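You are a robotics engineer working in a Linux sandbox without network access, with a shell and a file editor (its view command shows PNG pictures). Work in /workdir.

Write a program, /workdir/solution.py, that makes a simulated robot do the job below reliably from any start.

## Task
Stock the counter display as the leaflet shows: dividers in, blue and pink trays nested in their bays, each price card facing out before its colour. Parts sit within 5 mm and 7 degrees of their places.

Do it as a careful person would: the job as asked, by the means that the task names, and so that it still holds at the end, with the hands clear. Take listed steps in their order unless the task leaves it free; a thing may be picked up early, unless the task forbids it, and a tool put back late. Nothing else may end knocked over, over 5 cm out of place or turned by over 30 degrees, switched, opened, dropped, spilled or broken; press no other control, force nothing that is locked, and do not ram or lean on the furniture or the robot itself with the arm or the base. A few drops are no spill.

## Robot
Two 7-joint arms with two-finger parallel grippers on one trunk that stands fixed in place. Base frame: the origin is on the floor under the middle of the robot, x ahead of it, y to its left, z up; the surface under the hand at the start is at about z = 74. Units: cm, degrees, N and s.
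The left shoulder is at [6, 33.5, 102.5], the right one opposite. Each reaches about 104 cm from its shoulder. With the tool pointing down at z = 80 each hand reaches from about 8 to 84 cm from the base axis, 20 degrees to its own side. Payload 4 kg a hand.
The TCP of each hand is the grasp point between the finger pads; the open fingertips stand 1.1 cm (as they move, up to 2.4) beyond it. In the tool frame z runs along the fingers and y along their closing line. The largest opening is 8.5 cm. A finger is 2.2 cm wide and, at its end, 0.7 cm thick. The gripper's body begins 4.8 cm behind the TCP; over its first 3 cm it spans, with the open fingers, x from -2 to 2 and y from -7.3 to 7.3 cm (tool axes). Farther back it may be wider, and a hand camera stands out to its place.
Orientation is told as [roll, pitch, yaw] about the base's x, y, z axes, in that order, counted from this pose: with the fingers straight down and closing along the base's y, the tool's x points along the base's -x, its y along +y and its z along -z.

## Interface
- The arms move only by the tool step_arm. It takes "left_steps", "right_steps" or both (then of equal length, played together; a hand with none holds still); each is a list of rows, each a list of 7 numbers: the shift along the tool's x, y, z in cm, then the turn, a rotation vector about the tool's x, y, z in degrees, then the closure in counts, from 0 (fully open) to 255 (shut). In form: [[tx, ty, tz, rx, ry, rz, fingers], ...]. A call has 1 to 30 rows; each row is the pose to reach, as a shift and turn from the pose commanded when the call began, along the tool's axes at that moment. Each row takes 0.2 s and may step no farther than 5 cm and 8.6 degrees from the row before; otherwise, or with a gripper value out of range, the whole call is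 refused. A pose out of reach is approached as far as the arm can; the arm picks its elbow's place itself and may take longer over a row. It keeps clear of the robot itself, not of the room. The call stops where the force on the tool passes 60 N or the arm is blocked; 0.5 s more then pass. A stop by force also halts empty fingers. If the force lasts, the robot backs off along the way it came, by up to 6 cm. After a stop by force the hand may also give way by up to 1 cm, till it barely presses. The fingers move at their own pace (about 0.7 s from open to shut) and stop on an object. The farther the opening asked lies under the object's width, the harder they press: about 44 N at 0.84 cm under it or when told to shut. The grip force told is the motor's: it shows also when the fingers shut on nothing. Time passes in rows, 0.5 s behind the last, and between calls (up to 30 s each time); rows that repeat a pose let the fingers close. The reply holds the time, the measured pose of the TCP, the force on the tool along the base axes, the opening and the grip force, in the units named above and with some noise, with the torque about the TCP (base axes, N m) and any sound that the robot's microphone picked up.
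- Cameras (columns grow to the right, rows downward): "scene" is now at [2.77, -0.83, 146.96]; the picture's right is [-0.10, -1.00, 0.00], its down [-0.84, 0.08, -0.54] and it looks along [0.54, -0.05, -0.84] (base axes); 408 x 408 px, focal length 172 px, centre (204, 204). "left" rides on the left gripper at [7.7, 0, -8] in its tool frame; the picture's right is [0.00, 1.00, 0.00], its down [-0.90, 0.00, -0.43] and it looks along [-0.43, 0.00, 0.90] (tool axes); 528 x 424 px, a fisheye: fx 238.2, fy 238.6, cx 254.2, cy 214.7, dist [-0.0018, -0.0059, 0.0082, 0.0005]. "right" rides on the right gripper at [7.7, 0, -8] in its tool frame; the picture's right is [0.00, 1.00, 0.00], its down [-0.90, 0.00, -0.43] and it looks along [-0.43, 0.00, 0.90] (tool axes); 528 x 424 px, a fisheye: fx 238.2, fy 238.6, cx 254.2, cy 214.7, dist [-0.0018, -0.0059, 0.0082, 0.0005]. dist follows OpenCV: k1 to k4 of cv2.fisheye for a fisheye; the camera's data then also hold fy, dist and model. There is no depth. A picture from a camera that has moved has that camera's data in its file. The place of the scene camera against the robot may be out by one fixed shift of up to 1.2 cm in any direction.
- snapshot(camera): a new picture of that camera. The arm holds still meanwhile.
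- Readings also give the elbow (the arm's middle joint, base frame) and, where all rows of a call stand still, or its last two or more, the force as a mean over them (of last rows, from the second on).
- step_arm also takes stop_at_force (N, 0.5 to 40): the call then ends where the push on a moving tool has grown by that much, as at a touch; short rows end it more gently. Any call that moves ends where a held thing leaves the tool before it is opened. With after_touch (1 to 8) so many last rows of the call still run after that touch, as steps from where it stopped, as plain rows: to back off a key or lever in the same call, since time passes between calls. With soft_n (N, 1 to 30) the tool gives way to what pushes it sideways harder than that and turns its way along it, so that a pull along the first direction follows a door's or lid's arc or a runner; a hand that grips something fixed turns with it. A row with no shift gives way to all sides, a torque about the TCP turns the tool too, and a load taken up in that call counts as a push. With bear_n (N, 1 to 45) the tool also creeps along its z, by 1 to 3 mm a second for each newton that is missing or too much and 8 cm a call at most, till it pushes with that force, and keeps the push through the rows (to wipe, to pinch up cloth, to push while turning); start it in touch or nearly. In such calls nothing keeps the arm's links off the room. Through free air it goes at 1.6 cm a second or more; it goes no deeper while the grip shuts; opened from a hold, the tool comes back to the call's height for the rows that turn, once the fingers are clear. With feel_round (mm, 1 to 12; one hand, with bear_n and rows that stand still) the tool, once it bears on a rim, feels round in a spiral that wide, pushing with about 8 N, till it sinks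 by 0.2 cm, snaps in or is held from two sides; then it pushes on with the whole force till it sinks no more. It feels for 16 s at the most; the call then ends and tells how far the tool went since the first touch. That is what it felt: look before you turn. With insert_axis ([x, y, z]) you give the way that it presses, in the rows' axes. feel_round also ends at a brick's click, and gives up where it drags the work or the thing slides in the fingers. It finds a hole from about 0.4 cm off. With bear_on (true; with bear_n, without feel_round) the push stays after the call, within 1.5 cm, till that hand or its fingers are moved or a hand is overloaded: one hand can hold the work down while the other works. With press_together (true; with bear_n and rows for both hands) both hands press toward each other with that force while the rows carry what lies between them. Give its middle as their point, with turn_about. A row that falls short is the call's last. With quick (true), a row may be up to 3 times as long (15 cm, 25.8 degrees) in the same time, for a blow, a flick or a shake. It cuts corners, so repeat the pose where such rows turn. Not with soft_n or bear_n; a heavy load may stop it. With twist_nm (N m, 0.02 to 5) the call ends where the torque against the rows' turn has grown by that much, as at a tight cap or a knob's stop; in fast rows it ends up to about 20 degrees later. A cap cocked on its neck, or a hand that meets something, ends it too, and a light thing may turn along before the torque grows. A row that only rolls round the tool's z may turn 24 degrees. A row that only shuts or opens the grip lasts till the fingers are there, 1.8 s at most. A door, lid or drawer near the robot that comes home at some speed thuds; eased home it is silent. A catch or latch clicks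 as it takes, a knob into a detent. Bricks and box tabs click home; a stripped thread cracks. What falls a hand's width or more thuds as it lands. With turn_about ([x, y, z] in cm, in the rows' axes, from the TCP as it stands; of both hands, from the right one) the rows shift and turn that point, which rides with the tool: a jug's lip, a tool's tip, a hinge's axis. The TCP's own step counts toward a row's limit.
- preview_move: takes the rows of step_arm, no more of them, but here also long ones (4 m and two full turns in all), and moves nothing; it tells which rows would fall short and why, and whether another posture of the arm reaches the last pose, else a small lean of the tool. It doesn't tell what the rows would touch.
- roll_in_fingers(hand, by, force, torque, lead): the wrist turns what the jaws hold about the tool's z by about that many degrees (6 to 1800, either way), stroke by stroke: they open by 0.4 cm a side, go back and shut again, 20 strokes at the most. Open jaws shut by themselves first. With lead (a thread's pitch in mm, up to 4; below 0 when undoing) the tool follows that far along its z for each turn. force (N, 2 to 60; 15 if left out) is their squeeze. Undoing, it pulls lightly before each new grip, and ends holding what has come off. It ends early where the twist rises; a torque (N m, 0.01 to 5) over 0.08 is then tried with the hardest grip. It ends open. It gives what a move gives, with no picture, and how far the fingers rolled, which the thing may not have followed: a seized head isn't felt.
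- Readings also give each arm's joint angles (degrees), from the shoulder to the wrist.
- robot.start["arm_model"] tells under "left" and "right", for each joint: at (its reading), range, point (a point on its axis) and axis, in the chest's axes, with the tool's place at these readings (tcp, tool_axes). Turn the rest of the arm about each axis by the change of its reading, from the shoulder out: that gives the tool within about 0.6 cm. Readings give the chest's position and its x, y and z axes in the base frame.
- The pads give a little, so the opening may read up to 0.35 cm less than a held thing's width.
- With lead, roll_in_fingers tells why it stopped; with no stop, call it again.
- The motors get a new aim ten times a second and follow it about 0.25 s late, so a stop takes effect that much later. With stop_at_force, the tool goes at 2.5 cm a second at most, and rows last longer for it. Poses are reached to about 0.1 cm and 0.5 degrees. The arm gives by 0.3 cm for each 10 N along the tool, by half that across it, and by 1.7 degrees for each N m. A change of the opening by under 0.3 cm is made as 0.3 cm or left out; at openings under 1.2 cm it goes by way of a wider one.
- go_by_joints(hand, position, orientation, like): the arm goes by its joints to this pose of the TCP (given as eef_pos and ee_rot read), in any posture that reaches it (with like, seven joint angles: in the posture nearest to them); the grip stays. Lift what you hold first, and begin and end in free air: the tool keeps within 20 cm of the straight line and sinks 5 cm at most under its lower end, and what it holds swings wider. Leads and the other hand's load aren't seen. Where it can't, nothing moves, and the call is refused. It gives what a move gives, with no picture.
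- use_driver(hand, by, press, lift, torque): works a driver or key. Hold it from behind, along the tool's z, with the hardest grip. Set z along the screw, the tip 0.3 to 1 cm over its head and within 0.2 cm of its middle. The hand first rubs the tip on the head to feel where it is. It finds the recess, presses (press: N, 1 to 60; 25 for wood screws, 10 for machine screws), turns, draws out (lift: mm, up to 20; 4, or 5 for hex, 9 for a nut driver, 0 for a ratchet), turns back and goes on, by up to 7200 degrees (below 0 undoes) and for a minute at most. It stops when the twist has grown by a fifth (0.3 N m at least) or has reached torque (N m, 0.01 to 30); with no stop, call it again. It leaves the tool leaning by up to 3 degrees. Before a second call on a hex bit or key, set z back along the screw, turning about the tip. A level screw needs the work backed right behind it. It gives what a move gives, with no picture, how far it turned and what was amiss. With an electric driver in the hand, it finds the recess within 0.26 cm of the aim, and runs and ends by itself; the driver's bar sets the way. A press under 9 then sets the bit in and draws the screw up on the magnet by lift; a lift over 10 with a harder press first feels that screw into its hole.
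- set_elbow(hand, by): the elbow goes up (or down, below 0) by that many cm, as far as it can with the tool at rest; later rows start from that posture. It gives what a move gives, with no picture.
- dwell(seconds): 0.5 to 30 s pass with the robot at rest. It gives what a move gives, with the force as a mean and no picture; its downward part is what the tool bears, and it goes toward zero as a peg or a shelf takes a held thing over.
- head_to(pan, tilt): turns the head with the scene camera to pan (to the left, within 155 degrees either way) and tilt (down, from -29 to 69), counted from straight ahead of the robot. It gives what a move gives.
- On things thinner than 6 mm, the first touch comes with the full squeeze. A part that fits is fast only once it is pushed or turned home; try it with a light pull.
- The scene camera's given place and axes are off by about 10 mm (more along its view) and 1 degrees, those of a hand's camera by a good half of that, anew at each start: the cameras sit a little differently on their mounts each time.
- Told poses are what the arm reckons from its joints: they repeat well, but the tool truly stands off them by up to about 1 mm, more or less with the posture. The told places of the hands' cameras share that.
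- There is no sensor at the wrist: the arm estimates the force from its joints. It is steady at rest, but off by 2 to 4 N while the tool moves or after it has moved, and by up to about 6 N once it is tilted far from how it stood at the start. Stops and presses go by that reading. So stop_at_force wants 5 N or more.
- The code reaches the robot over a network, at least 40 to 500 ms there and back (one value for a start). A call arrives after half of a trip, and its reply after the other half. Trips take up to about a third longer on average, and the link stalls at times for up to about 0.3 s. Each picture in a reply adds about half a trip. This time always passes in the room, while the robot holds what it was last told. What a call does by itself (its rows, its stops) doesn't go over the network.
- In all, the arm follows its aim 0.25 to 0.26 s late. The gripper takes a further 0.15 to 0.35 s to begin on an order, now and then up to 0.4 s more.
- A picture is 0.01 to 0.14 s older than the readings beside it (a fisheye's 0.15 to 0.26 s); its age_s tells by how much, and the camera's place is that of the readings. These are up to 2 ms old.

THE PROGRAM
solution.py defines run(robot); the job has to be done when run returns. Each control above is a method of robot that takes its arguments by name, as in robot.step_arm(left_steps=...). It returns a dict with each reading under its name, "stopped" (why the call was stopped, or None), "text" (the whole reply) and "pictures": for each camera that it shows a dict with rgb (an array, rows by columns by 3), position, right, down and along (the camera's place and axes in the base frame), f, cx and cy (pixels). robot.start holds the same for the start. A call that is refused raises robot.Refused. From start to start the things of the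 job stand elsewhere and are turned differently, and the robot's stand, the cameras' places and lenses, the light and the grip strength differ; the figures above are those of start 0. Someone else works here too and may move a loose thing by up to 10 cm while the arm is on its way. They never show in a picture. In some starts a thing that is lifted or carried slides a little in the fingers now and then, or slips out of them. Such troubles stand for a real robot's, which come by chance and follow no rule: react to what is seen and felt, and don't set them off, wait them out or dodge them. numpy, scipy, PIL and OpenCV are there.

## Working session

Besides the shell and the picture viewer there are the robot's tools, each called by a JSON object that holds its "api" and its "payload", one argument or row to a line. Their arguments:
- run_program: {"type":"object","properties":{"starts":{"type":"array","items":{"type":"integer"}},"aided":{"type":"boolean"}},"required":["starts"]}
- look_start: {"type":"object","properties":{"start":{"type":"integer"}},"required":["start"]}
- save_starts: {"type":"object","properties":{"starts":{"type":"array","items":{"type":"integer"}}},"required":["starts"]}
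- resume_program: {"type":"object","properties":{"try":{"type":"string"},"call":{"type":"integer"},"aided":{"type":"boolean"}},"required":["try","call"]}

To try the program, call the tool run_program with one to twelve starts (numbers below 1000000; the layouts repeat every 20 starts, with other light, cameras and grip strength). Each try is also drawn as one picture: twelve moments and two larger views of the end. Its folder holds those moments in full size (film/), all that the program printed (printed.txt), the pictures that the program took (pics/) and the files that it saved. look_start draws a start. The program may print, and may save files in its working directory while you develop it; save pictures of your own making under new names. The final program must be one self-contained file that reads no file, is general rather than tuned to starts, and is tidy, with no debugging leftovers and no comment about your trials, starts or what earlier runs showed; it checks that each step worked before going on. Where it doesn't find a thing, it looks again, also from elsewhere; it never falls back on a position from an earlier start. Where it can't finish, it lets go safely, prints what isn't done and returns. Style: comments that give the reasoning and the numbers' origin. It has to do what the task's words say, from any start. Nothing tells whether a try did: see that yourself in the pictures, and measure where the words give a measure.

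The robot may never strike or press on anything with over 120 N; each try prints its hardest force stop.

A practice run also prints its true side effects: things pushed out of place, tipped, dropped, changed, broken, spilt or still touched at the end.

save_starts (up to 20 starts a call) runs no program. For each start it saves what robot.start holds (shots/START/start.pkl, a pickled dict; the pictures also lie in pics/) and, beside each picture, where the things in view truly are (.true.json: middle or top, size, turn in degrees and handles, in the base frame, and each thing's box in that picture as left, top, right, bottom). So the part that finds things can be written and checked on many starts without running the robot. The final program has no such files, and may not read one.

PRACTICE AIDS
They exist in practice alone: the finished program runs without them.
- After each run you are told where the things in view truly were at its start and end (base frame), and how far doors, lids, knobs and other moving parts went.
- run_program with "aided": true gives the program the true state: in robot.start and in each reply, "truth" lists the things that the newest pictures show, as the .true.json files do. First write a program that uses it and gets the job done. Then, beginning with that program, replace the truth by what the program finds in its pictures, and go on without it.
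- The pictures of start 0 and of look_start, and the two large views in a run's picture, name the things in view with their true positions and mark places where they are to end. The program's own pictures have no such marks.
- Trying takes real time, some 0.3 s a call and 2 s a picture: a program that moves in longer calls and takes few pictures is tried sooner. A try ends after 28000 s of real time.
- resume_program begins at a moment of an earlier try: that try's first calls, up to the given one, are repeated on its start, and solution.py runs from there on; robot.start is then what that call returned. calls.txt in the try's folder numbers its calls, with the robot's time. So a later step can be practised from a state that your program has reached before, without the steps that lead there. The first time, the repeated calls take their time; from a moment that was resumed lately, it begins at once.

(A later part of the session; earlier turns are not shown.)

```bash
cd /workdir && cat src/j_job.py src/z_run.py
```

```text
# ---------------------------------------------------------------- the job

KNOWN = (0.05, 0.02, 0.05, 0.05, 0.3, 0.05)     # how far a card that was just measured may lie off in the fingers
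STEPS, TROUBLES = 40, 9     # the most for one place; sliding a card across the table takes about six steps


class Job(Planner):

    def __init__(self, robot):
        super().__init__(robot)
        self.arm = self.part = None         # the hand at work and its part
        self.home = self.opening = None     # where that was taken from, and how far the fingers were open for it

    def seat(self, place, near):
        """A part's pose in its place, the way round that is nearest to the pose `near`."""
        seats = [self.display.T @ place.seat @ flat(0, 0, 0, turn) for turn in place.kind.turns]
        return max(seats, key=lambda T: T[:3, 0] @ near[:3, 0])

    def grasp(self):
        """The tool's pose in the frame of the held part."""
        return inv(self.part.T) @ self.arm.tool

    def measure(self, views, play, frame, stack=()):
        """Fits the part and the display to the same pictures, so that the arms' own errors drop out.

        Trays in `stack` slide with the part. A fit that is not sure is made anew with a narrow search, since a wide one can
        stray where grey lies before grey, and a poor one from guesses twice as wide as `play`. These have to be clearly better.
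        """
        part, fixed = self.part, [self.display, *(each for each in self.parts() if each.place and each is not self.part)]
        things = [part, *fixed, *views]
        start, results = [thing.T for thing in things], []

        def restore(poses):
            for thing, T in zip(things, poses):
                thing.T = T

        for tries, guess in enumerate([*np.zeros((2, 6)), *(2 * np.array(play) * SPREAD)]):
            restore(start)
            unknowns = [Free(play, [part], frame), Free((0.3, 0.3, 0.05, 0.02, 0.02, 0.5), fixed, self.display.T),
                        Free((0.6, 0.6, 0.001, 0.001, 0.001, 3), [part, *stack] * bool(stack), part.T),
                        *(Free([0.1] * 6, [view]) for view in views[1:])]
            part.T = frame @ pose(guess[:3], guess[3:]) @ inv(frame) @ part.T
            fit(views, [part, self.display], self.bodies, unknowns, (4, 4, 3) if tries == 1 else (14, 7, 4, 3))
            share = agreement(views[-1:], part, self.bodies) * (agreement(views, self.display, self.bodies) > 0.35)
            results.append((share - 0.1 * bool(tries), [thing.T for thing in things]))
            if max(merit for merit, _ in results) > (0.6 if tries else SURE):
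                break
        share, poses = max(results, key=lambda result: result[0])
        restore(poses if share > 0.45 else start)
        if share <= 0.45:
            raise Trouble("the %s is not seen where it should be" % part.name)

    def watch(self, poses):
        """Posts the free hand where it sees the held part while the holding hand goes through these poses."""
        helper = self.other(self.arm)
        helper.asked = 8.5
        for T in self.posts(self.arm, self.part.T, poses):
            try:
                return self.travel(helper, T)
            except NoWay:
                continue
        raise NoWay("no post for the %s hand to watch from" % helper.name)

    def pick(self, move):
        """Looks at the part from close by, takes it and lifts it. One that lies has just been seen from better angles."""
        arm, part = move.arm, move.part
        before, *onward = self.taking(move.grasp, part.T)
        self.travel(arm, before, then=onward)
        if not part.lies() and self.refit(part, [self.look(arm)], part.kind.play, (14, 7, 4, 3)) < 0.5:
            raise Trouble("the %s is not where it was" % part.name)
        at = move.grasp.on(part.T)
        arm.move(at @ pose((0, 0, -4)))
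        arm.move(at, 0.6, hold=1, stop_at_force=7)
        if norm((arm.tool - at)[:3, 3]) > 0.4:
            raise Trouble("the fingers met something over the " + part.name)
        arm.grip(0)
        if not arm.holds():
            raise Trouble("the fingers missed the " + part.name)
        self.home = part.T = arm.tool @ inv(move.grasp.tool)
        self.opening = move.grasp.opening
        for T in self.lifts(part.T, move.grasp.tool):
            self.shift_part(T @ inv(move.grasp.tool), 2.0)

    def shift_part(self, goal, step=1.0, **options):
        """Moves the held part straight to a pose. False if the arm was stopped."""
        grasp = self.grasp()
        done = self.arm.move(goal @ grasp, step, hold=2, **options)
        self.arm.track(self.part, grasp)
        return done

    def carry(self, goal, then=()):
        """Carries the held part to a pose of the tool; where there is no direct way, by the arm's resting place."""
        try:
            self.travel(self.arm, goal, self.part, then)
        except NoWay:
            self.rest(self.arm, self.part)
            self.travel(self.arm, goal, self.part, then)

    def show(self, stop):
        """Measures how a card lies in the fingers, with the help of the free hand, which then makes room again."""
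        card, helper = self.part, self.other(self.arm)
        self.shift_part(stop, 2.0)
        self.watch([self.arm.tool])
        views = [self.look(self.arm), self.look(helper)]
        self.measure(views, card.kind.slide, self.arm.tool)
        if self.home[2, 2] < 0.7 and self.head_lead(card, views[1:]) < -0.02:
            card.T, self.home, card.ledge = card.T @ card.kind.flip, self.home @ card.kind.flip, None
            raise Trouble("the %s is held upside down" % card.name)
        self.rest(helper)

    def line_up(self, move):
        """Measures how the part lies in the fingers and holds it just over its seat, till the pictures show it there."""
        part, stops = self.part, self.stops(move)
        if part.kind in self.cards:
            arms, play = [self.arm], KNOWN
            self.show(stops[0])
            self.shift_part(stops[1], 2.0)
        else:
            arms, play = [self.arm, self.other(self.arm)], part.kind.slide
            self.shift_part(stops[0], 2.0)
            self.measure([self.look(arm) for arm in arms], play, self.arm.tool)
        for _ in range(4):
            self.shift_part(self.before(self.seat(move.place, move.seat), 0.25, part.kind.mouth + 0.8))
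            self.measure([self.look(arm) for arm in arms], play, self.arm.tool)
            move.seat = self.seat(move.place, move.seat)
            shift, turn = part.miss(self.before(move.seat, 0.25, part.kind.mouth + 0.8))
            if shift < 0.4 and turn < 3:
                return
        raise Trouble("the %s does not stay still in the fingers" % part.name)

    def lower(self, seat, short, aside):
        """Lowers the held part, with a guard on the force, till it is `short` over its seat; else it lifts it again.

        The pictures tell its height to within 0.5 cm, and a part that has missed its slot stands at least 1.2 cm too high.
        """
        aim = shifted(seat, apply(flat(0, 0, 0, bearing(self.arm.tool[:3, 1])), (*aside, 0)))
        self.shift_part(raised(aim, self.part.kind.mouth + 0.4))
        self.shift_part(raised(aim, short or -0.15), 0.25, stop_at_force=6)
        if self.part.T[2, 3] - seat[2, 3] < max(short + 0.4, 0.7):
            return True
        self.shift_part(raised(aim, self.part.kind.mouth + 1.5))
        return False

    def insert(self, move):
        """Brings the held part over its place, lines it up by sight and lowers it."""
        arm, part = move.arm, move.part
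        stop, *onward = self.placing(move, self.grasp())
        self.carry(stop, onward)
        if part.kind not in self.cards:
            self.watch([stop, *onward])
        for aside in part.kind.feel:
            self.line_up(move)
            seat = shifted(move.seat, move.place.lead * unit((arm.tool - part.T)[:3, 3] * [1, 1, 0]))
            short = self.release_height(move, seat @ self.grasp(), part.kind.spare)
            if short is None:
                break
            if self.lower(seat, short, aside):
                return
        raise Trouble("the %s does not go into its place" % part.name)

    def let_go(self, opening):
        self.arm.grip(opening)
        self.arm.move(self.arm.sent @ BACK, 2.0, hold=2)

    def push(self, stroke):
        """Makes a stroke, bearing on the part with 8 N, and lifts the hand to where its camera sees the part."""
        arm, (above, touch, end, _) = stroke.arm, stroke.course
        self.arm, self.part, arm.asked = arm, stroke.part, TIPS_APART
        self.travel(arm, above, then=stroke.course[1:])
        arm.move(touch, 0.6, stop_at_force=7)
        arm.play([arm.sent], hold=7, bear_n=8)
        arm.move(raised(end, arm.sent[2, 3] - end[2, 3]), max(0.1, norm((end - touch)[:3, 3]) / 20), bear_n=8)
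        arm.play([arm.sent], hold=10, bear_n=8)
        arm.move(raised(arm.sent, 11), 2.0, hold=2)
        stroke.part.T = shifted(stroke.goal, (arm.tool - end)[:3, 3] * [1, 1, 0])       # it may have been stopped short

    def trace(self, part, start):
        """Looks for a part at the end of a stroke, and else back along it, since the fingers may have slid off."""
        half = (start - part.middle()) * [0.5, 0.5, 0]
        for _ in range(3):
            self.review(part.middle())
            if part not in self.lost:
                return
            part.T = shifted(part.T, half)
        part.T = shifted(part.T, -2 * half)

    def slide_tray(self, seat):
        """Slides the tray to the seat by its floor; the trays that it is nested in go along."""
        arm, tray = self.nearer(seat[:3, 3]), self.part
        touch = min((tray.T @ tool_pose((0, 0, 0.4), yaw) @ TIPS for yaw in (-90, 90)), key=lambda T: arm.strain([T]))
        self.push(Stroke(tray, arm, touch, flat(*seat[:3, 3], heading(seat)) @ inv(flat(*tray.T[:3, 3], heading(tray.T))), seat))

    def settle(self, place, arms=()):
        """Checks by sight how the part sits, with the arms that have it in view or else from close by.

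        A tray that is over 2.5 mm or 2.5 degrees off is slid right.
        """
        part = self.part
        stack = [each for each in self.parts(part.kind) if each.place and each is not part and isinstance(part.kind, Tray)]
        for last in (False, False, False, True):
            for each in (part, *stack):
                each.T = self.seat(each.place or place, each.T)
            if part.kind in self.cards:
                views = self.close_ups(apply(part.T, (0, 0, 2.5)), 23, (-15, 25), 15)
            else:
                views = [self.look(arm) for arm in arms] or self.close_ups(part.middle(), 25, (0, -75, 75))
            self.measure(views, part.kind.seated, part.T, stack)
            shift, turn = part.miss(self.seat(place, part.T))
            if last or not isinstance(part.kind, Tray) or (shift < 0.25 and turn < 2.5):
                break
            self.slide_tray(self.seat(place, part.T))
            arms = [self.arm]
        if shift > 0.45 or turn > 6 or (part.kind in self.cards and not self.faces_out(part, views)):
            raise Trouble("the %s does not sit right" % part.name)
        part.place = place

    def set_down(self, T):
        """Carries the held part to a pose on the table or in the block, and lets go where it touches.

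        The fingers open as far as they did to take it; a lying card would else be drawn off the table on the lower one.
        """
        lifts = self.lifts(T, self.grasp())
        self.carry(lifts[-1])
        self.shift_part(lifts[0] @ inv(self.grasp()), 2.0)
        if not any(self.lower(T, 0, aside) for aside in self.part.kind.feel):
            self.shift_part(T, 0.25, stop_at_force=6)
        self.let_go(self.opening)

    def carry_out(self, move):
        arm, part, place = move.arm, move.part, move.place
        self.arm, self.part = arm, part
        part.tried.append((arm, move.grasp))
        self.pick(move)
        if place in self.places:
            self.insert(move)
            self.let_go(part.kind.opening)
            self.settle(place, [arm, self.other(arm)])
        else:
            self.set_down(move.seat)
            self.review(part.middle())

    def free_hand(self):
        """Sets a held part down where it was taken from, and draws the fingers clear."""
        arm, part = self.arm, self.part
        if arm and arm.holds():
            self.shift_part(raised(part.T, max(0.0, self.table + CARRY - part.T[2, 3])))
            if self.gaps(apply(part.T, [part.shape.outline]), 0, [part])[0] < 2:
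                self.shift_part(self.before(part.T, 2.5, 2))
            self.rest(self.other(arm))
            self.set_down(self.home)
        elif arm and arm.tool[2, 3] < self.table + 10:
            self.let_go(max(arm.asked, part.kind.opening))

    def recover(self, place):
        """Empties the hand and looks again. A part that has dropped into its place may stay there."""
        self.free_hand()
        self.rest_both()
        suspects = [self.part] if self.part else self.lost or self.loose(place.kind)
        if not suspects:
            return self.find_all([])
        self.arm, part = None, suspects[0]
        seat = self.seat(place, part.T)
        if not part.lies():     # it is first sought straight below
            below = raised(part.T, self.table + part.kind.stands - part.T[2, 3])
            part.T = seat if part.kind is place.kind and norm((part.T - seat)[:2, 3]) < 3 else below
        self.review(part.middle())
        for unseen in self.lost[:1]:        # it would be in the way, so it gets a second look, from other sides
            self.review(unseen.middle())
        for self.part in self.loose(place.kind):
            shift, turn = self.part.miss(self.seat(place, self.part.T))
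            if shift < (1.5 if isinstance(place.kind, Tray) else 0.45) and turn < 8:
                return self.settle(place)

    def advance(self, place):
        """Does one thing toward filling the place."""
        self.arm = self.part = None
        step = self.choose(place)
        if isinstance(step, Move):
            self.carry_out(step)
        else:
            start = step.part.middle()
            self.push(step)
            self.trace(step.part, start)

    def filled(self, place):
        return any(part.place is place for part in self.parts())

    def stock(self, place):
        """Works on one place till it is filled."""
        action, troubles = self.advance, 0
        for _ in range(STEPS):
            try:
                action(place)
                action = self.advance
            except Trouble as trouble:
                print("%s; looking again" % trouble)
                action, troubles = self.recover, troubles + 1
            if self.filled(place):
                return
            if troubles == TROUBLES:
                break
        raise Trouble("no %s could be put in" % place.kind.name)

    def withdraw(self, arm):
        """Takes a hand away at the end. What it still holds is put back, or else lowered till it touches and let go."""
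        try:
            if arm is self.arm:
                self.free_hand()
        except Trouble:
            arm.move(raised(arm.sent, self.table + 3 - arm.sent[2, 3]), 0.5, stop_at_force=6)
            self.let_go(self.part.kind.opening)
        self.rest(arm)


def run(robot):
    job = Job(robot)
    try:
        views = job.find_display()
        job.find_fixtures(views)
        job.find_all(views)
        for place in job.places:
            job.stock(place)
    except Trouble as trouble:
        print("Stopping: %s" % trouble)
    for arm in job.arms:
        try:
            job.withdraw(arm)
        except Trouble as trouble:
            print(trouble)
    left = [place.kind.name for place in job.places if not job.filled(place)]
    print("Not done: " + ", ".join(left) if left else "The display is stocked.")
```

```bash
cd /workdir && cat src/e_arm.py src/f_room.py
```

```text
# ---------------------------------------------------------------- arms

class Trouble(Exception):
    """A step did not go as planned."""


class NoWay(Trouble):
    """No path to a pose is both clear and within reach; nothing has moved."""


# The hand camera's told place in the tool frame; it looks 25.5 degrees toward the fingers.
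CAMERA = pose((7.7, 0, -8)) @ pose(turn=(0, -25.5, 0)) @ pose(turn=(0, 0, 90))
UPPER_ARM, FOREARM, WRIST = 42.1, 31.4, 31.0       # link lengths from the arm model; WRIST is joint 6 to the TCP
SPAN = UPPER_ARM + FOREARM                         # shoulder to wrist of the straight arm
HIGH = 108.0                                       # the hands pass over everything here; the leaflet's top is at 100.5
# Paths keep a little inside the joints' ends. Joint 3 also stays under 90 degrees and joint 6 keeps its sign:
# otherwise shoulder or wrist flip over, and the arm is left jammed against its ends.
JOINT_RANGE = np.array([(-150, 150), (-60, 120), (-85, 85), (6, 143), (-165, 165), (8, 115), (-172, 172)]).T


def tool_pose(xyz, yaw, lean=0.0):
    """Tool pose with the fingers down, turned by yaw, then leant so that the camera looks farther ahead."""
    return flat(*xyz, yaw) @ pose(turn=(0, -lean, 0)) @ DOWN


def aimed(target, distance, yaw, lean):
    """Tool pose that puts the target on the camera's axis at this distance."""
    T = tool_pose((0, 0, 0), yaw, lean)
    return shifted(T, np.asarray(target) - apply(T @ CAMERA, (0, 0, distance)))


def yaw_and_tilt(T):
    """Splits the tool's orientation into a turn about the vertical and a tilt in the turned axes."""
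    axis = np.cross([0, 0, -1], T[:3, 2])
    tilt = unit(axis) * np.degrees(np.arctan2(norm(axis), -T[2, 2]))
    yaw = heading(pose(turn=-tilt) @ T @ DOWN)
    return yaw, apply(flat(0, 0, 0, -yaw), tilt)


def line(start, goal, step=3.5, turn_step=8.0, spin=0, bow=(0, 0, 0)):
    """Rows from one pose to another, eased at both ends. A held thing that is level at both ends stays level.

    `spin` adds a full turn about the vertical and `bow` bends the line by that much at its middle.
    """
    (yaw0, tilt0), (yaw1, tilt1) = yaw_and_tilt(start), yaw_and_tilt(goal)
    turn, shift = wrap(yaw1 - yaw0) + spin, goal[:3, 3] - start[:3, 3]
    steps = max((norm(shift) + 2 * norm(bow)) / step, (abs(turn) + norm(tilt1 - tilt0)) / turn_step, 0.1)
    t = np.linspace(0, 1, 1 + int(np.ceil(1.3 * steps)))[1:, None]
    t -= 0.28 * np.sin(2 * np.pi * t) / (2 * np.pi)
    path = np.tile(np.eye(4), (len(t), 1, 1))
    path[:, :3, 3] = start[:3, 3] + t * shift + 4 * t * (1 - t) * bow
    path[:, :3, :3] = (Rotation.from_rotvec((yaw0 + t * turn) * [0, 0, 1], degrees=True)
                       * Rotation.from_rotvec(tilt0 + t * (tilt1 - tilt0), degrees=True)).as_matrix()
    return path @ DOWN


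def hand_spheres(opening):
    """Rows of x, y, z and radius that cover the hand in the tool frame, from the fingertips up to the wrist."""
    inner, tip = opening / 2, np.interp(opening, (0, 4, 8.5), (2.4, 2.2, 1.1))
    finger = [(x, inner + r, tip - back, r) for x in (-0.7, 0.7) for back, r in ((0.35, 0.4), (1.3, 0.65), (2.8, 0.65))]
    side = np.array([*finger, (0, inner + 2.1, tip - 4.9, 1.3), (0, 5.6, -6.6, 1.5), (5, 2.5, -15.5, 3)])
    middle = [(8.3, 0, -9.7, 2.4), (-4.2, 0, -9.9, 2.8), (0, 0, -9, 4), *((0, 0, -z, 4.8) for z in (14, 20, 26, WRIST))]
    return np.vstack([side, side * [1, -1, 1, 1], middle])


class Arm:
    def __init__(self, robot, name):
        self.robot, self.name = robot, name
        self.side = 1 if name == "left" else -1
        self.shoulder = np.array([6.0, 33.5 * self.side, 102.5])
        self.mount = np.eye(4)      # the camera's true place against its told one
        self.asked = 8.5            # the opening sent with each row
        model, chest = robot.start["arm_model"][name], robot.start["chest position"]
        self.zero, self.axes, self.pivots = np.array(model["at"]), unit(np.array(model["axis"])), np.add(model["point"], chest)
        self.zero_tool = pose(np.add(model["tcp"], chest))
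        self.zero_tool[:3, :3] = np.transpose(model["tool_axes"])
        self.twists = np.zeros((7, 4, 4))
        self.twists[:, :3, :3] = np.cross(np.eye(3), self.axes[:, None])
        self.twists[:, :3, 3] = np.cross(self.pivots, self.axes)
        self.read(robot.start)
        self.sent = self.tool       # the pose last commanded, which the rows count from

    def read(self, reply):
        self.tool = pose(reply[self.name + "_eef_pos"])
        self.tool[:3, :3] = Rotation.from_euler("xyz", reply[self.name + "_ee_rot"], degrees=True).as_matrix()
        self.tool = self.tool @ DOWN
        self.opening = reply[self.name + "_opening"]
        self.joints = np.array(reply[self.name + "_joint angles"])
        self.elbow = np.array(reply[self.name + "_elbow"])
        self.stopped = reply.get("stopped")

    def high_elbows(self, poses):
        """The wrist, and the elbow at its highest, for these tool poses."""
        wrist = poses[:, :3, 3] - WRIST * poses[:, :3, 2]
        span = norm(wrist - self.shoulder, axis=1, keepdims=True)
        along = (wrist - self.shoulder) / span
        rise = np.arccos(np.clip((span ** 2 + UPPER_ARM ** 2 - FOREARM ** 2) / (2 * UPPER_ARM * span), -1, 1))
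        up = unit([0, 0, 1] - along[:, 2:] * along)
        return wrist, self.shoulder + UPPER_ARM * (np.cos(rise) * along + np.sin(rise) * up)

    def strain(self, poses):
        """A quick cost that grows as poses near the arm's limits, with a high elbow; infinite if out of reach.

        Joint 4 folds to a span of 25 cm; `bend` is joint 6 and `twist` is joint 7.
        """
        poses = np.asarray(poses)
        wrist, elbow = self.high_elbows(poses)
        x, y, z = np.einsum("nij,ni->jn", poses[:, :3, :3], wrist - elbow)
        span, bend, twist = norm(wrist - self.shoulder, axis=1), *np.degrees(np.arctan2([np.hypot(x, y), abs(y)], [z, x]))
        spare = np.array([SPAN - span.max(), span.min() - 25, (118 - bend.max()) / 5])
        if spare.min() < 0:
            return np.inf
        return (2 / (spare + 0.05)).sum() + max(0, 25 - bend.min()) / 6 + max(0, twist.max() - 145) / 15

    def follow(self, joints, poses):
        """Predicts a path: the joints at its end, the elbow along it and a cost. None if it leaves the joints' range.

        The arm takes the least joint motion that moves the tool as asked; so reckoned, the joints come out within 2 degrees.
        """
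        low, high = np.minimum(JOINT_RANGE[0], joints - 1), np.maximum(JOINT_RANGE[1], joints + 1)
        spare, elbows = np.inf, []
        for T in poses:
            angles = np.radians(joints - self.zero)[:, None, None]
            turns = np.eye(4) + np.sin(angles) * self.twists + (1 - np.cos(angles)) * self.twists @ self.twists
            links = np.array(list(itertools.accumulate(turns, np.matmul)))
            tool = links[-1] @ self.zero_tool
            axes, pivots = (np.einsum("nij,nj->ni", links[:, :3, :3], each) for each in (self.axes, self.pivots))
            J = np.hstack([np.cross(axes, tool[:3, 3] - pivots - links[:, :3, 3]), axes]).T
            error = np.r_[T[:3, 3] - tool[:3, 3], np.cross(tool[:3, :3].T, T[:3, :3].T).sum(0) / 2]
            joints = joints + np.degrees(J.T @ np.linalg.solve(J @ J.T + 1e-6 * np.eye(6), error))
            spare = np.minimum(spare, np.minimum(joints - low, high - joints))
            if spare.min() < 0:
                return None
            elbows.append(pivots[3] + links[3, :3, 3])
        return joints, np.array(elbows), (15 / (spare + 3)).sum()

    def rows(self, poses):
        """The poses as rows. Their rotation vectors run on past half a turn, or the wrist would be wound back."""
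        closure = np.interp(self.asked, (0, 0.8, 1.9, 5.2, 8.5), (255, 230, 200, 100, 0))       # as measured
        rows = [np.zeros(7)]
        for T in poses:
            row = six(inv(self.sent) @ T)
            turns = row[3:] + 360 * np.arange(-2, 3)[:, None] * unit(row[3:])
            rows.append(np.r_[row[:3], turns[norm(turns - rows[-1][3:6], axis=1).argmin()], closure])
        return {self.name + "_steps": np.array(rows[1:]).tolist()}

    def reaches(self, poses):
        """Asks the robot whether the arm would get through these poses, from where it is now."""
        try:
            return "every row is in reach" in self.robot.preview_move(**self.rows(poses))["text"]
        except self.robot.Refused:
            return False

    def drawn_in(self, T, slack=1.7):
        """T, moved toward the shoulder on its level if it is out of reach."""
        out = T[:3, 3] - WRIST * T[:3, 2] - self.shoulder
        excess = max(0.0, norm(out[:2]) - np.sqrt((SPAN - slack) ** 2 - out[2] ** 2))
        return shifted(T, -excess * unit(out * [1, 1, 0]))

    def spheres(self, poses, opening, elbows=None):
        """Centres (poses x spheres x 3) and radii of spheres that cover the hand and the forearm."""
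        hand = hand_spheres(opening)
        wrist, elbow = self.high_elbows(poses)
        forearm = wrist[:, None] + np.linspace(0.2, 1, 5)[:, None] * ((elbow if elbows is None else elbows) - wrist)[:, None]
        return np.hstack([carried(poses, hand[:, :3]), forearm]), np.r_[hand[:, 3], [5.5] * 5]

    def play(self, poses, hold=0, **options):
        """Runs through tool poses, 30 to a call. False if the arm was stopped or fell short."""
        poses = [*poses, *[poses[-1]] * hold]
        for first in range(0, len(poses), 30):
            batch = poses[first:first + 30]
            try:
                reply = self.robot.step_arm(**self.rows(batch), **options)
            except self.robot.Refused as refusal:
                raise Trouble("a move was refused: %s" % refusal)
            self.read(reply)
            if reply["stopped"] or "out of reach" in reply["text"]:
                self.sent = self.tool
                return False
            # The pose reached scatters by 0.7 mm and 0.3 degrees about the commanded one, so small misses count in part.
            miss = six(inv(batch[-1]) @ self.tool)
            self.sent = batch[-1] @ pose(0.3 * miss[:3], 0.3 * miss[3:]) if norm(miss[:3]) < 0.25 else self.tool
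        return True

    def move(self, goal, step=3.5, hold=0, **options):
        return self.play(line(self.sent, goal, step), hold, **options)

    def grip(self, opening):
        self.asked = opening
        self.play([self.sent], hold=3)

    def raise_elbow(self):
        """The elbow drifts sideways from move to move; 0.6 cm under its top it has swung by about 12 degrees."""
        if self.high_elbows(self.tool[None])[1][0, 2] - self.elbow[2] > 0.6:
            try:
                self.read(self.robot.set_elbow(hand=self.name, by=30))
            except self.robot.Refused:
                pass        # ways are planned from the joints as they stand

    def flipped(self):
        """Whether shoulder or wrist are turned over, so that straight ways run into the joints' ends."""
        return abs(self.joints[0]) > 90 or self.joints[5] < 0

    def unwind(self):
        """Lifts the hand clear and takes the arm by its joints to a plain posture with a high elbow."""
        self.move(raised(self.sent, max(0.0, HIGH - self.sent[2, 3])))
        try:
            self.read(self.robot.go_by_joints(hand=self.name, position=[45, 27 * self.side, HIGH], orientation=[0, 0, 0],
                                              like=[0, 20, -15, 85, 5, 80, 160]))
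        except self.robot.Refused:
            return      # ways are planned from the joints as they stand
        self.sent = self.tool

    def holds(self):
        """The fingers read 0.17 cm on a card, 0.26 on a divider, 0.4 on a tray's rim and 0 on nothing."""
        return self.asked == 0 and 0.07 < self.opening < 0.8

    def track(self, load, grasp):
        """After a move, takes the load's pose along and checks that the fingers still hold it."""
        load.T = self.tool @ inv(grasp)
        if not self.holds():
            raise Trouble("the %s slipped out of the fingers" % load.name)

    def gripper(self):
        return Body(gripper_shape(self.opening), self.tool)

    def look(self):
        view = View(self.robot.snapshot(camera=self.name)["pictures"][self.name], self)
        view.hiding = [self.gripper()]
        return view


# ---------------------------------------------------------------- paths that keep clear

class Way:
    """A path up to a height, across and down again."""

    def __init__(self, arm, start, goal, height, spin, bow):
        above = [arm.drawn_in(raised(T, height - T[2, 3])) if height > T[2, 3] else T for T in (start, goal)]
        self.legs = [(start, above[0], 0, (0, 0, 0))] * (above[0] is not start) + [(*above, spin, bow)]
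        self.legs += [(above[1], goal, 0, (0, 0, 0))] * (above[1] is not goal)

    def poses(self, pace=1.0):
        """At pace 1 the rows are 3.5 cm and 8 degrees long, a little within what step_arm allows."""
        return [T for a, b, spin, bow in self.legs for T in line(a, b, 3.5 * pace, 8 * pace, spin, bow)]

    def sketch(self):
        """Few and long rows, for a preview."""
        return self.poses(7)


class Room:
    """The two arms and the things known to be on the table."""

    def __init__(self, robot):
        self.arms = [Arm(robot, "left"), Arm(robot, "right")]
        self.table = TABLE          # refined once the display has been measured
        self.bodies, self.top = [], None        # `top` is the table, as one of the bodies

    def other(self, arm):
        return self.arms[arm is self.arms[0]]

    def gaps(self, points, radii, ignore=()):
        """For each pose's spheres, the least distance to the table and the things on it."""
        gap = np.full(points.shape[:-1], np.inf)
        for body in self.bodies:
            if body not in ignore:
                local = apply(inv(body.T), points)
                for hull in body.shape.hulls:
                    gap = np.minimum(gap, (local @ hull.planes[:, :3].T + hull.planes[:, 3]).max(-1))
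        return (gap - radii).min(1)

    def hand_gaps(self, arm, poses, opening, ignore=(), elbows=None):
        return self.gaps(*arm.spheres(np.asarray(poses), opening, elbows), ignore)

    def arm_gaps(self, arm, poses, other_pose, elbows=None):
        """For each pose, the distance between the two arms, less 2 cm for elbows that have swung."""
        points, radii = arm.spheres(np.asarray(poses), 3.0, elbows)
        others, other_radii = self.other(arm).spheres(other_pose[None], 8.5)
        return (norm(points[:, :, None] - others[0], axis=-1) - radii[:, None] - other_radii).min((1, 2)) - 2

    def ways(self, arm, joints, start, goal, load=None, grasp=None, then=()):
        """Ways within the joints' range that keep 2 cm from everything (less only close to tight ends), the plainest first.

        `grasp` is the pose of the tool in the frame of the load; `then` are poses to go on to in straight lines.
        """
        opening, held = (max(arm.asked, 2.0), []) if load is None else (0.5, [load])

        def room_at(poses, elbows=None):
            gaps = np.minimum(self.hand_gaps(arm, poses, opening, held, elbows),
                              self.arm_gaps(arm, poses, self.other(arm).tool, elbows))
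            for body in held:
                gaps = np.minimum(gaps, self.gaps(carried(poses @ inv(grasp), body.shape.outline), 0, held))
            return gaps

        ends, low = room_at(np.array([start, goal])), min(start[2, 3], goal[2, 3])
        turn = wrap(yaw_and_tilt(goal)[0] - yaw_and_tilt(start)[0])
        onward = [T for a, b in zip([goal, *then], then) for T in line(a, b, 2)]
        # Joint 7 takes most of a turn about the vertical, and the shoulder up to 90 degrees.
        spins = [spin for spin in (0, 360, -360) if abs(joints[6] - arm.side * (turn + spin)) < 265]
        bows = [(0, 0, 0), (-10, 0, 0), (10, 0, 0), (0, 12 * arm.side, 0), (-20, 0, 0)]
        if held and isinstance(load.kind, Card):
            # A card could not be got out of a tray again, so it keeps to the bare strip 10 cm from the table's edge.
            bows.insert(0, (np.clip(self.top.T[0, 3] + 10 - (start + goal)[0, 3] / 2, -12, 12), 0, 0))
        for bow in bows:
            found = []
            # The lowest clear way and a high one are offered: height changes how the wrist winds.
            for spin, rises in itertools.product(spins, ((0, 2, 4, 6, 9, 13), (18, 24, 30))):
                for rise in rises:
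                    way = Way(arm, start, goal, low + rise, spin, bow)
                    fine = np.array(way.poses(0.6))
                    course = arm.follow(joints, [*fine, *onward])
                    near = [gap - 0.2 + 0.4 * norm(fine[:, :3, 3] - T[:3, 3], axis=1) for gap, T in zip(ends, (start, goal))]
                    if course and (room_at(fine, course[1][:len(fine)]) > np.minimum(2.0, np.minimum(*near))).all():
                        way.joints = course[0]
                        found.append((course[2] + len(fine) / 15 + rise / 6, way))
                        break
            yield from (way for _, way in sorted(found, key=lambda entry: entry[0]))

    def way_to(self, arm, goal, load=None, grasp=None, then=()):
        """The first clear way from here that the robot's own preview confirms."""
        for way in itertools.islice(self.ways(arm, arm.joints, arm.sent, goal, load, grasp, then), 6):
            if arm.reaches(way.sketch()):
                return way
        raise NoWay("no clear way for the %s hand" % arm.name)

    def travel(self, arm, goal, load=None, then=()):
        """Moves along a clear way and rests for two rows, since a picture is up to 0.26 s old.

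        Where a row falls short all the same, or the arm halts to keep clear of the robot, a new way is planned from there.
        """
        grasp = None if load is None else inv(load.T) @ arm.tool
        for as_planned in (load is not None, False, False):
            if not as_planned:
                arm.raise_elbow()
            try:
                way = self.way_to(arm, goal, load, grasp, then)
            except NoWay:
                if as_planned:
                    continue
                raise
            done = arm.play(way.poses(), hold=2)
            if load is not None:
                arm.track(load, grasp)
            if done:
                return
            if arm.stopped and "robot's body" not in arm.stopped:
                break
        raise Trouble("the %s hand did not get through" % arm.name)
```

```bash
cd /workdir && cat mock.py mkexp.py stress.py tail_dev.py; ls runs
```

```text
"planner test without pictures: perfect arm, true poses"
from dev import *
import sys,re
class Robot:
    class Refused(Exception): pass
    def __init__(s,n):
        s.start=pickle.load(open(f'shots/{n}/start.pkl','rb'));s.state={k:v for k,v in s.start.items() if k!='pictures'};s.rows=0;s.calls=0
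    def preview_move(s,**k):
        assert all(len(v)<=30 for v in k.values()),'too many rows'
        return {'text':'every row is in reach'}
    def step_arm(s,**k):
        for arm in s.job.arms:
            rows=k.get(arm.name+'_steps')
            if not rows: continue
            P=np.array([arm.sent@pose(r[:3],r[3:6]) for r in rows]);Q=np.array([arm.sent,*P])
            for a,b in zip(Q,Q[1:]):
                d=six(inv(a)@b)
                assert norm(d[:3])<=5 and norm(d[3:])<=8.6,d
            T=P[-1];n=arm.name;keep=JOINT_RANGE.copy();JOINT_RANGE[:]=[[-999]*7,[999]*7];J,El,_=arm.follow(arm.joints,np.repeat(P,2,0));JOINT_RANGE[:]=keep
            if (J<keep[0]-4).any() or (J>keep[1]+4).any(): print('   joints out',n,J.round())
            s.state[n+'_eef_pos']=T[:3,3];s.state[n+'_ee_rot']=Rotation.from_matrix((T@DOWN)[:3,:3]).as_euler('xyz',degrees=True)
            s.state[n+'_joint angles']=J;s.state[n+'_elbow']=El[-1];s.state[n+'_opening']=arm.asked or 0.3
            s.rows+=len(rows);s.calls+=1
        return {**s.state,'stopped':None,'text':''}
    def set_elbow(s,hand,by):
        arm=[a for a in s.job.arms if a.name==hand][0];keep=JOINT_RANGE.copy();JOINT_RANGE[:]=[[-999]*7,[999]*7];s.calls+=1;s.elbows+=1
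        J=arm.joints;best=arm.follow(J,[arm.tool]*3)
        for sign in (1,-1):
            while True:
                c=arm.follow(best[0]+[0,0,2*sign,0,0,0,0],[arm.tool]*4)
                if c[1][-1,2]<=best[1][-1,2]+1e-3 or abs(c[0][6])>175: break
                best=c
        JOINT_RANGE[:]=keep;s.state[hand+'_joint angles']=best[0];s.state[hand+'_elbow']=best[1][-1]
        return {**s.state,'stopped':None,'text':''}
    elbows=0
    def go_by_joints(s,hand,position,orientation,like):
        arm=[a for a in s.job.arms if a.name==hand][0];T=tool_pose(position,0);keep=JOINT_RANGE.copy();JOINT_RANGE[:]=[[-999]*7,[999]*7]
        J,El,_=arm.follow(np.array(like,float),[T]*12);JOINT_RANGE[:]=keep;print('   unwind',hand)
        s.state.update({hand+'_eef_pos':T[:3,3],hand+'_ee_rot':[0,0,0],hand+'_joint angles':J,hand+'_elbow':El[-1]})
        return {**s.state,'stopped':None,'text':''}
def world(job,n,rng=None):
    T=truth(n);get=lambda k:[t for t in T if k in t['name']]
    D=get('display')[0]['centre'];job.display=Body(DISPLAY,flat(D[0]+.3,D[1],74),'display');job.top=Body(TOP,job.display.T@flat(-29,70,0),'table');job.bodies=[job.display,job.top,Body(STAND,np.eye(4),'stand')]
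    L=get('leaflet');L=L[0] if L else dict(centre=(D[0]+30,D[1]+3,0),yaw=-90)
    job.bodies+=[Body(LEAFLET,flat(L['centre'][0],L['centre'][1],74,L['yaw']+90)@flat(-2.9,0,0),'leaflet'),Body(CARTON,job.display.T@flat(32,-47,0),'carton')]
    K={k.name:k for k in job.kinds};p=off.load(f'shots/{n}/pics/000_scene.png')
    for t in get('divider'): job.bodies.append(Part(K['divider'],flat(*t['centre'][:2],74,t['yaw'])))
    j=[t for t in json.load(open(f'shots/{n}/pics/000_scene.true.json'))['things'] if 'tray' in t['name']]
    assert len(j)==7
    for i,t in enumerate(j): job.bodies.append(Part(K['blue tray' if i<4 else 'pink tray'],flat(*t['centre'][:2],74,t['yaw']+90)))
    j=[t for t in json.load(open(f'shots/{n}/pics/000_scene.true.json'))['things'] if 'card' in t['name']] 
    if len(j)<2: j=get('card')
    if len(j)<2: j=[dict(centre=(D[0]+12,D[1]-38),yaw=-90),dict(centre=(D[0]+7,D[1]-38),yaw=-90)];print('   (cards guessed)')
    for nm,t in zip(('blue card','pink card'),j): job.bodies.append(Part(K[nm],flat(*t['centre'][:2],74.8,t['yaw']+90)))
    job.bodies.append(Body(BLOCK,flat(*np.mean([t['centre'][:2] for t in j],0),74,j[0]['yaw']+90),'block'))
def make(n):
    r=Robot(n);job=Job(r);r.job=job;world(job,n)
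    job.review=lambda *a:job.rest_both();job.faces_out=lambda *a:True;job.head_lead=lambda *a:1;job.look=lambda arm:None;job.refit=lambda *a:1.0;job.measure=lambda *a:None
    return r,job
def go(n,verbose=False,change=None):
    r,job=make(n);out=[];t=time.time()
    if change: change(job)
    for arm in job.arms: job.rest(arm)
    for place in job.places:
        try:
            for _ in range(4):
                m=job.choose(place);job.carry_out(m);out.append(m.arm.name[0]+str(m.part.kind.grasps.index(m.grasp))+('' if m.place is place else '(shunt %s %s)'%(m.part.name,m.place.seat[:2,3])))
                if m.place is place: break
            else: raise Trouble('loop')
        except Trouble as e:
            import traceback;tb=[f.name for f in traceback.extract_tb(e.__traceback__)][1:]
            out.append('FAIL %s %s %s'%(place.kind.name,tb,e));break
    else:
        for arm in job.arms: job.rest(arm)
    print(n,' '.join(out),'| rows',r.rows,'calls',r.calls,'elbows',r.elbows,'cpu %.0f'%(time.time()-t),flush=True)
    return job
if __name__=='__main__':
    for n in map(int,sys.argv[1:]) if sys.argv[1:] else range(20): go(n)
"usage: mkexp.py RUN CALL 'DROPS' [n_places] [grasp index]; builds solution.py that resumes RUN at CALL"
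import sys,pickle,base64,os,subprocess,numpy as np
run,call,drops=sys.argv[1],int(sys.argv[2]),sys.argv[3];n=int(sys.argv[4]) if sys.argv[4:] else 12
subprocess.run(['./build.sh','dev'])
code='\nDROPS[:] = %s\n'%drops
if run!='-':
    if os.path.exists(f'runs/{run}/states.pkl'): S=pickle.load(open(f'runs/{run}/states.pkl','rb'))[call]
    else:
        m=[m for m in pickle.load(open(f'runs/{run}/measures.pkl','rb')) if m['call']<=call][-1];D,M=pickle.load(open(f'runs/{run}/cal.pkl','rb'))
        B=[[nm,T,pl,num==m['part'],False] for nm,num,T,pl in m['bodies']];k=sum(bool(b[2]) for b in B)
        S=dict(action='advance',table=D[2,3],mounts=[M['left'],M['right']],asked=[8.5,8.5],arm=None,home=None,bodies=B)
        if m['call']==call or m['play'][3]==3:
            for b in B:
                if b[3]: b[2],b[3]=k+1,False
            k+=1
        S['place']=k
        if sys.argv[5:]: S.update(action='recover',slip=sys.argv[5].split(','))
    s0=pickle.load(open('shots/0/start.pkl','rb'));S['model']={k:s0[k] for k in('arm_model','chest position')}
    code+='''
import base64 as _b
def _run(robot):
    S = _pickle.loads(_b.b64decode(%r)); _state["calls"] = %d
    robot.start = {**S["model"], **robot.dwell(seconds=0.5)}
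    job = Job(robot); K = {k.name: k for k in job.kinds}
    shapes = dict(display=DISPLAY, table=TOP, stand=STAND, leaflet=LEAFLET, carton=CARTON, block=BLOCK)
    for name, T, pl, cur, lost in S["bodies"]:
        b = Part(K[name], T) if name in K else Body(shapes[name], T, name)
        if pl: b.place = job.places[pl - 1]
        if cur: job.part = b
        (job.lost if lost else job.bodies).append(b)
    job.display, job.top = job.bodies[:2]; job.table, job.home, job.opening = S["table"], S["home"], 2.4
    for a, m, o in zip(job.arms, S["mounts"], S["asked"]):
        a.mount, a.asked = m, o
        if a.name == S["arm"]: job.arm = a
    place = job.places[S["place"]]
    if "slip" in S:
        job.arm = job.arms[S["slip"][0] == "right"]; job.arm.asked = 0
        job.part = job.part or job.loose(place.kind)[0]; job.part.T = job.arm.tool @ inv(place.kind.grasps[int(S["slip"][1])].tool)
    try:
        if S["action"] == "recover": job.recover(place)
        for place in job.places[S["place"]:][:%d]:
            if not job.filled(place): job.stock(place)
    except Trouble as t: print("Stopping:", t)
    for arm in job.arms: job.withdraw(arm)
    print("filled", sum(map(job.filled, job.places)))
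'''%(base64.b64encode(pickle.dumps(S)),call,n)
open('solution.py','a').write(code)


# ---- practice only: drops of my own, to test the recovery
_rng = np.random.default_rng(0); _dropped = set()
_carry_out = Job.carry_out
def _stress(s, move):
    DROPS.clear()
    word = move.part.name.split()[-1]
    if move.place in s.places and id(move.place) not in _dropped and _rng.random() < CHANCE[word]:
        _dropped.add(id(move.place))
        k = int(_rng.choice([1, 1, 2, 2, 2, 3, 4]))
        DROPS.append((word, k, _rng.uniform(0.5 if k == 1 else 0.05, 0.9))); log("will drop", DROPS)
    return _carry_out(s, move)
Job.carry_out = _stress
_logged_run = run
def run(robot):
    global _rng
    _rng = np.random.default_rng(int(robot.start["pictures"]["scene"]["rgb"].sum()))
    _logged_run(robot)
CHANCE = dict(divider=0.5, tray=0.2, card=0.5)


# ---- development logging
import functools, time as _time, pickle as _pickle
np.set_printoptions(precision=2, suppress=True, linewidth=200)
_log = open("log.txt", "w"); _state = dict(calls=0, t=0, depth=0, truth=[], trace=[])
def log(*a): print("%3d %5.0f " % (_state["calls"], _state["t"]) + "  " * _state["depth"], *a, file=_log, flush=True)
def _fmt(x):
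    if isinstance(x, Body): return "%s%s" % (x.name, six(x.T))
    if isinstance(x, Arm): return x.name
    if isinstance(x, Place): return "place%s" % x.seat[:3, 3]
    if isinstance(x, Kind): return x.name
    if isinstance(x, np.ndarray): return str(six(x)[:3]) if x.shape == (4, 4) else str(x)
    if isinstance(x, (list, tuple)): return "[%d]" % len(x) if len(x) > 5 or any(isinstance(v, View) for v in x) else "(" + ", ".join(map(_fmt, x)) + ")"
    if isinstance(x, float): return "%.2f" % x
    return str(x)
def _wrap(cls, name, after=None, before=False):
    f = getattr(cls, name)
    @functools.wraps(f)
    def g(self, *a, **k):
        if before: log(name, *map(_fmt, a))
        _state["depth"] += 1
        try: r = f(self, *a, **k)
        except Exception as e:
            _state["depth"] -= 1; log(name, "RAISED", repr(e)); raise
        _state["depth"] -= 1
        if after: after(self, r, *a, **k)
        return r
    setattr(cls, name, g)
DROPS = []     # (word, index of the step_arm call while holding, fraction of its rows)
def _inject(f, k):
    job = _state.get("job"); arm = job and job.arm
    if not (arm and arm.holds() and arm.name + "_steps" in k):
        if not (arm and arm.holds()): _state["held"] = 0
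        return f(**k)
    _state["held"] = _state.get("held", 0) + 1
    if not (DROPS and DROPS[0][0] in job.part.name and DROPS[0][1] == _state["held"]): return f(**k)
    rows = k[arm.name + "_steps"]; i = int(DROPS.pop(0)[2] * len(rows)); rows = rows + rows[-1:] * 4
    rows = rows[:i] + [r[:6] + [215] for r in rows[i:i + 3]]
    f(**{**k, arm.name + "_steps": rows[:30]}); _state["calls"] += 1
    r = f(**{arm.name + "_steps": [[0] * 6 + [255]] * 4}); r["stopped"] = "INJECTED drop"
    return r
class _Robot:
    def __init__(s, r): s._r = r; s.start = r.start; s.Refused = r.Refused
    def __getattr__(s, n):
        f = getattr(s._r, n)
        def g(**k):
            r = _inject(f, k) if n == "step_arm" else f(**k); _state["calls"] += 1; _state["t"] = r.get("time", _state["t"])
            if "left_joint angles" in r: _state["trace"].append((_state["calls"], n, {k: v for k, v in r.items() if k.startswith(("left_", "right_"))}))
            if r.get("truth"): _state["truth"] = r["truth"]
            odd = [l for l in r["text"].split("\n") if any(w in l for w in ("sound", "heard", "thud", "reach", "short"))]
            if n == "set_elbow": return r
            if n == "preview_move": "every row" in r["text"] or log("  preview", r["text"][:130])
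            elif r["stopped"] or odd: log("!!", (r["stopped"] or "")[:90], odd, "" if "as much as was asked" in (r["stopped"] or "") else r["text"].replace("\n", " | "))
            return r
        return g
def _true(body):
    c = apply(body.T, (body.shape.outline.min(0) + body.shape.outline.max(0)) / 2)
    T = [t for t in _state["truth"] if body.name.split()[-1] in t["name"]]
    if not T: return ""
    t = min(T, key=lambda t: norm(c - t["centre"])); return "true-est %s yaw %s tilt %s" % (np.array(t["centre"]) - c, t["yaw"], t["tilt"])
_wrap(Survey, "refit", lambda s, r, b, v, *a: log("refit", _fmt(b), len(v), "share %.2f" % r, _true(b)))
_wrap(Survey, "calibrate", lambda s, r, *a: (log("calibrate", r, _fmt(s.display), [six(x.mount) for x in s.arms]), _pickle.dump((s.display.T, {x.name: x.mount for x in s.arms}), open("cal.pkl", "wb"))))
_wrap(Job, "choose", lambda s, r, *a: log("choose", _fmt((r.part, r.arm, r.part.kind.grasps.index(r.grasp), r.place, r.cost)) if isinstance(r, Move) else "stroke " + _fmt((r.part, r.arm, r.course[1], r.course[2])) + " yaw %.0f -> %.0f" % (yaw_and_tilt(r.course[1])[0], yaw_and_tilt(r.course[2])[0])))
_wrap(Job, "settle", lambda s, r, p, *a: log("filled", np.array(s.part.miss(s.seat(p, s.part.T)))))
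_wrap(Job, "carry_out"); _wrap(Job, "recover", before=True)
_wrap(Job, "workable", lambda s, r, m, d: (r and not d) or log("workable by detour" if r else "not workable", d, m.arm.name, m.start[:2, 3], m.part.kind.grasps.index(m.grasp)))
_wrap(Job, "push", lambda s, r, k: log("pushed", s.arm.tool[:3, 3], s.arm.joints.round()))
_wrap(Job, "locate", lambda s, r, p, v: log("located" if p in s.bodies else "NOT located", p.name, p.middle(), "up", p.T[2, :3], _true(p)))
_wrap(Job, "ledge", lambda s, r, *a: log("ledge", r is not None and apply(inv(s.top.T) @ r, (0, 0, 2.3))))
_wrap(Job, "head_lead", lambda s, r, *a: log("head_lead %.2f" % r))
def _keep(name):
    f = getattr(Job, name)
    def g(s, place):
        _state["job"] = s
        _state.setdefault("states", {})[_state["calls"]] = dict(action=name, place=s.places.index(place), table=s.table, mounts=[a.mount for a in s.arms], asked=[a.asked for a in s.arms], arm=s.arm and s.arm.name, home=s.home,
            bodies=[(b.name, b.T, getattr(b, "place", None) and s.places.index(b.place) + 1, b is s.part, b in s.lost) for b in s.bodies + s.lost])
        _pickle.dump(_state["states"], open("states.pkl", "wb"))
        return f(s, place)
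    setattr(Job, name, g)
_keep("advance"); _keep("recover")
_wrap(Job, "shift_part", lambda s, r, goal, *a, **k: log("shift", r, "off", six(inv(goal) @ s.part.T), "z %.2f" % (s.part.T[2, 3] - s.table), "open", s.arm.opening, "j", s.arm.joints.round()))
_wrap(Job, "free_hand", before=True); _wrap(Survey, "review", before=True); _wrap(Survey, "overview", before=True)
_wrap(Survey, "faces_out", lambda s, r, *a: log("faces_out", r))
_mh = Job.measure
def _measure(s, views, play, frame, *a):
    arm, part = s.arm, s.part
    T0, D0 = part.T, s.display.T; _state["fits"] = 0
    _state.setdefault("measures", []).append(dict(call=_state["calls"], play=play, frame=frame, part=part.number, stack=[b.number for b in (a[0] if a else [])], views=[(v.arm.name, v.T, [(h.T, x.opening) for h, x in zip(v.hiding, s.arms)]) for v in views],
        bodies=[(b.name, b.number, b.T, getattr(b, "place", None) and s.places.index(b.place) + 1) for b in s.bodies], truth=_state["truth"]))
    try: return _mh(s, views, play, frame, *a)
    finally: log("held:" if arm and arm.holds() else "seated:", six(inv(frame) @ part.T @ inv(T0) @ frame), "D", six(inv(D0) @ s.display.T)[[0, 1, 2, 5]], "share %.2f/%.2f" % (_ag(views[-1:], part, s.bodies), _ag(views, s.display, s.bodies)), "fits", _state["fits"], _true(part), "" if arm and arm.holds() else "est %s" % apply(inv(s.display.T) @ part.T, (0, 0, 0)))
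Job.measure = _measure
_wrap(Job, "slide_tray", before=True); _wrap(Arm, "unwind", before=True)
_wrap(Job, "release_height", lambda s, r, *a: s.arm and s.arm.holds() and log("short", r))
_ag = agreement
_fit = fit
def fit(*a):
    _state["fits"] = _state.get("fits", 0) + 1
    return _fit(*a)
_run = run
def run(robot):
    t = _time.process_time()
    try: _run(_Robot(robot))
    finally: log("cpu", _time.process_time() - t); _pickle.dump(_state["trace"], open("trace.pkl", "wb")); _pickle.dump(_state.get("measures"), open("measures.pkl", "wb"))
002_start1
003_start1
004_start1
005_start1
006_start1
007_start0
007_start13
007_start17
007_start19
008_start0
008_start13
008_start19
008_start7
008_start9
009_start1
010_start1
010_start2
010_start3
010_start4
011_start1
012_start1
012_start2
012_start3
012_start4
013_start1
014_start2
014_start4
014_start5
014_start6
015_start10
015_start4
016_start27
016_start28
016_start29
016_start31
016_start32
016_start33
017_start100
017_start108
017_start111
017_start112
017_start114
017_start115
017_start116
017_start118
018_start0
018_start8
019_start200
019_start201
019_start202
019_start203
019_start204
019_start205
019_start206
019_start207
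019_start209
019_start210
019_start217
019_start218
023_start218
024_start210
025_start210
026_start210
027_start205
027_start217
028_start205
028_start217
029_start400
029_start401
029_start402
029_start403
029_start404
029_start405
029_start406
029_start407
029_start408
029_start409
030_start410
030_start411
030_start412
030_start413
030_start414
030_start415
030_start416
030_start417
030_start418
030_start419
031_start411
032_start420
032_start421
032_start422
032_start423
032_start424
032_start425
032_start426
032_start427
032_start428
032_start429
032_start430
032_start431
033_start431
034_start432
034_start433
034_start434
034_start435
034_start436
034_start437
034_start438
034_start439
034_start440
034_start441
034_start442
034_start443
035_start439
036_start444
036_start445
036_start446
036_start447
036_start448
036_start449
036_start450
036_start451
036_start452
036_start453
036_start454
036_start455
037_start455
038_start455
039_start455
040_start456
040_start457
040_start458
040_start459
040_start460
040_start461
040_start462
040_start463
040_start464
040_start465
040_start466
040_start467
041_start462
042_start468
042_start469
042_start470
042_start471
042_start472
042_start473
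042_start474
042_start475
042_start476
042_start477
042_start478
042_start479
043_start469
044_start469
045_start469
046_start469
047_start479
048_start471
049_start479
050_start600
050_start601
050_start602
050_start603
050_start604
050_start605
```

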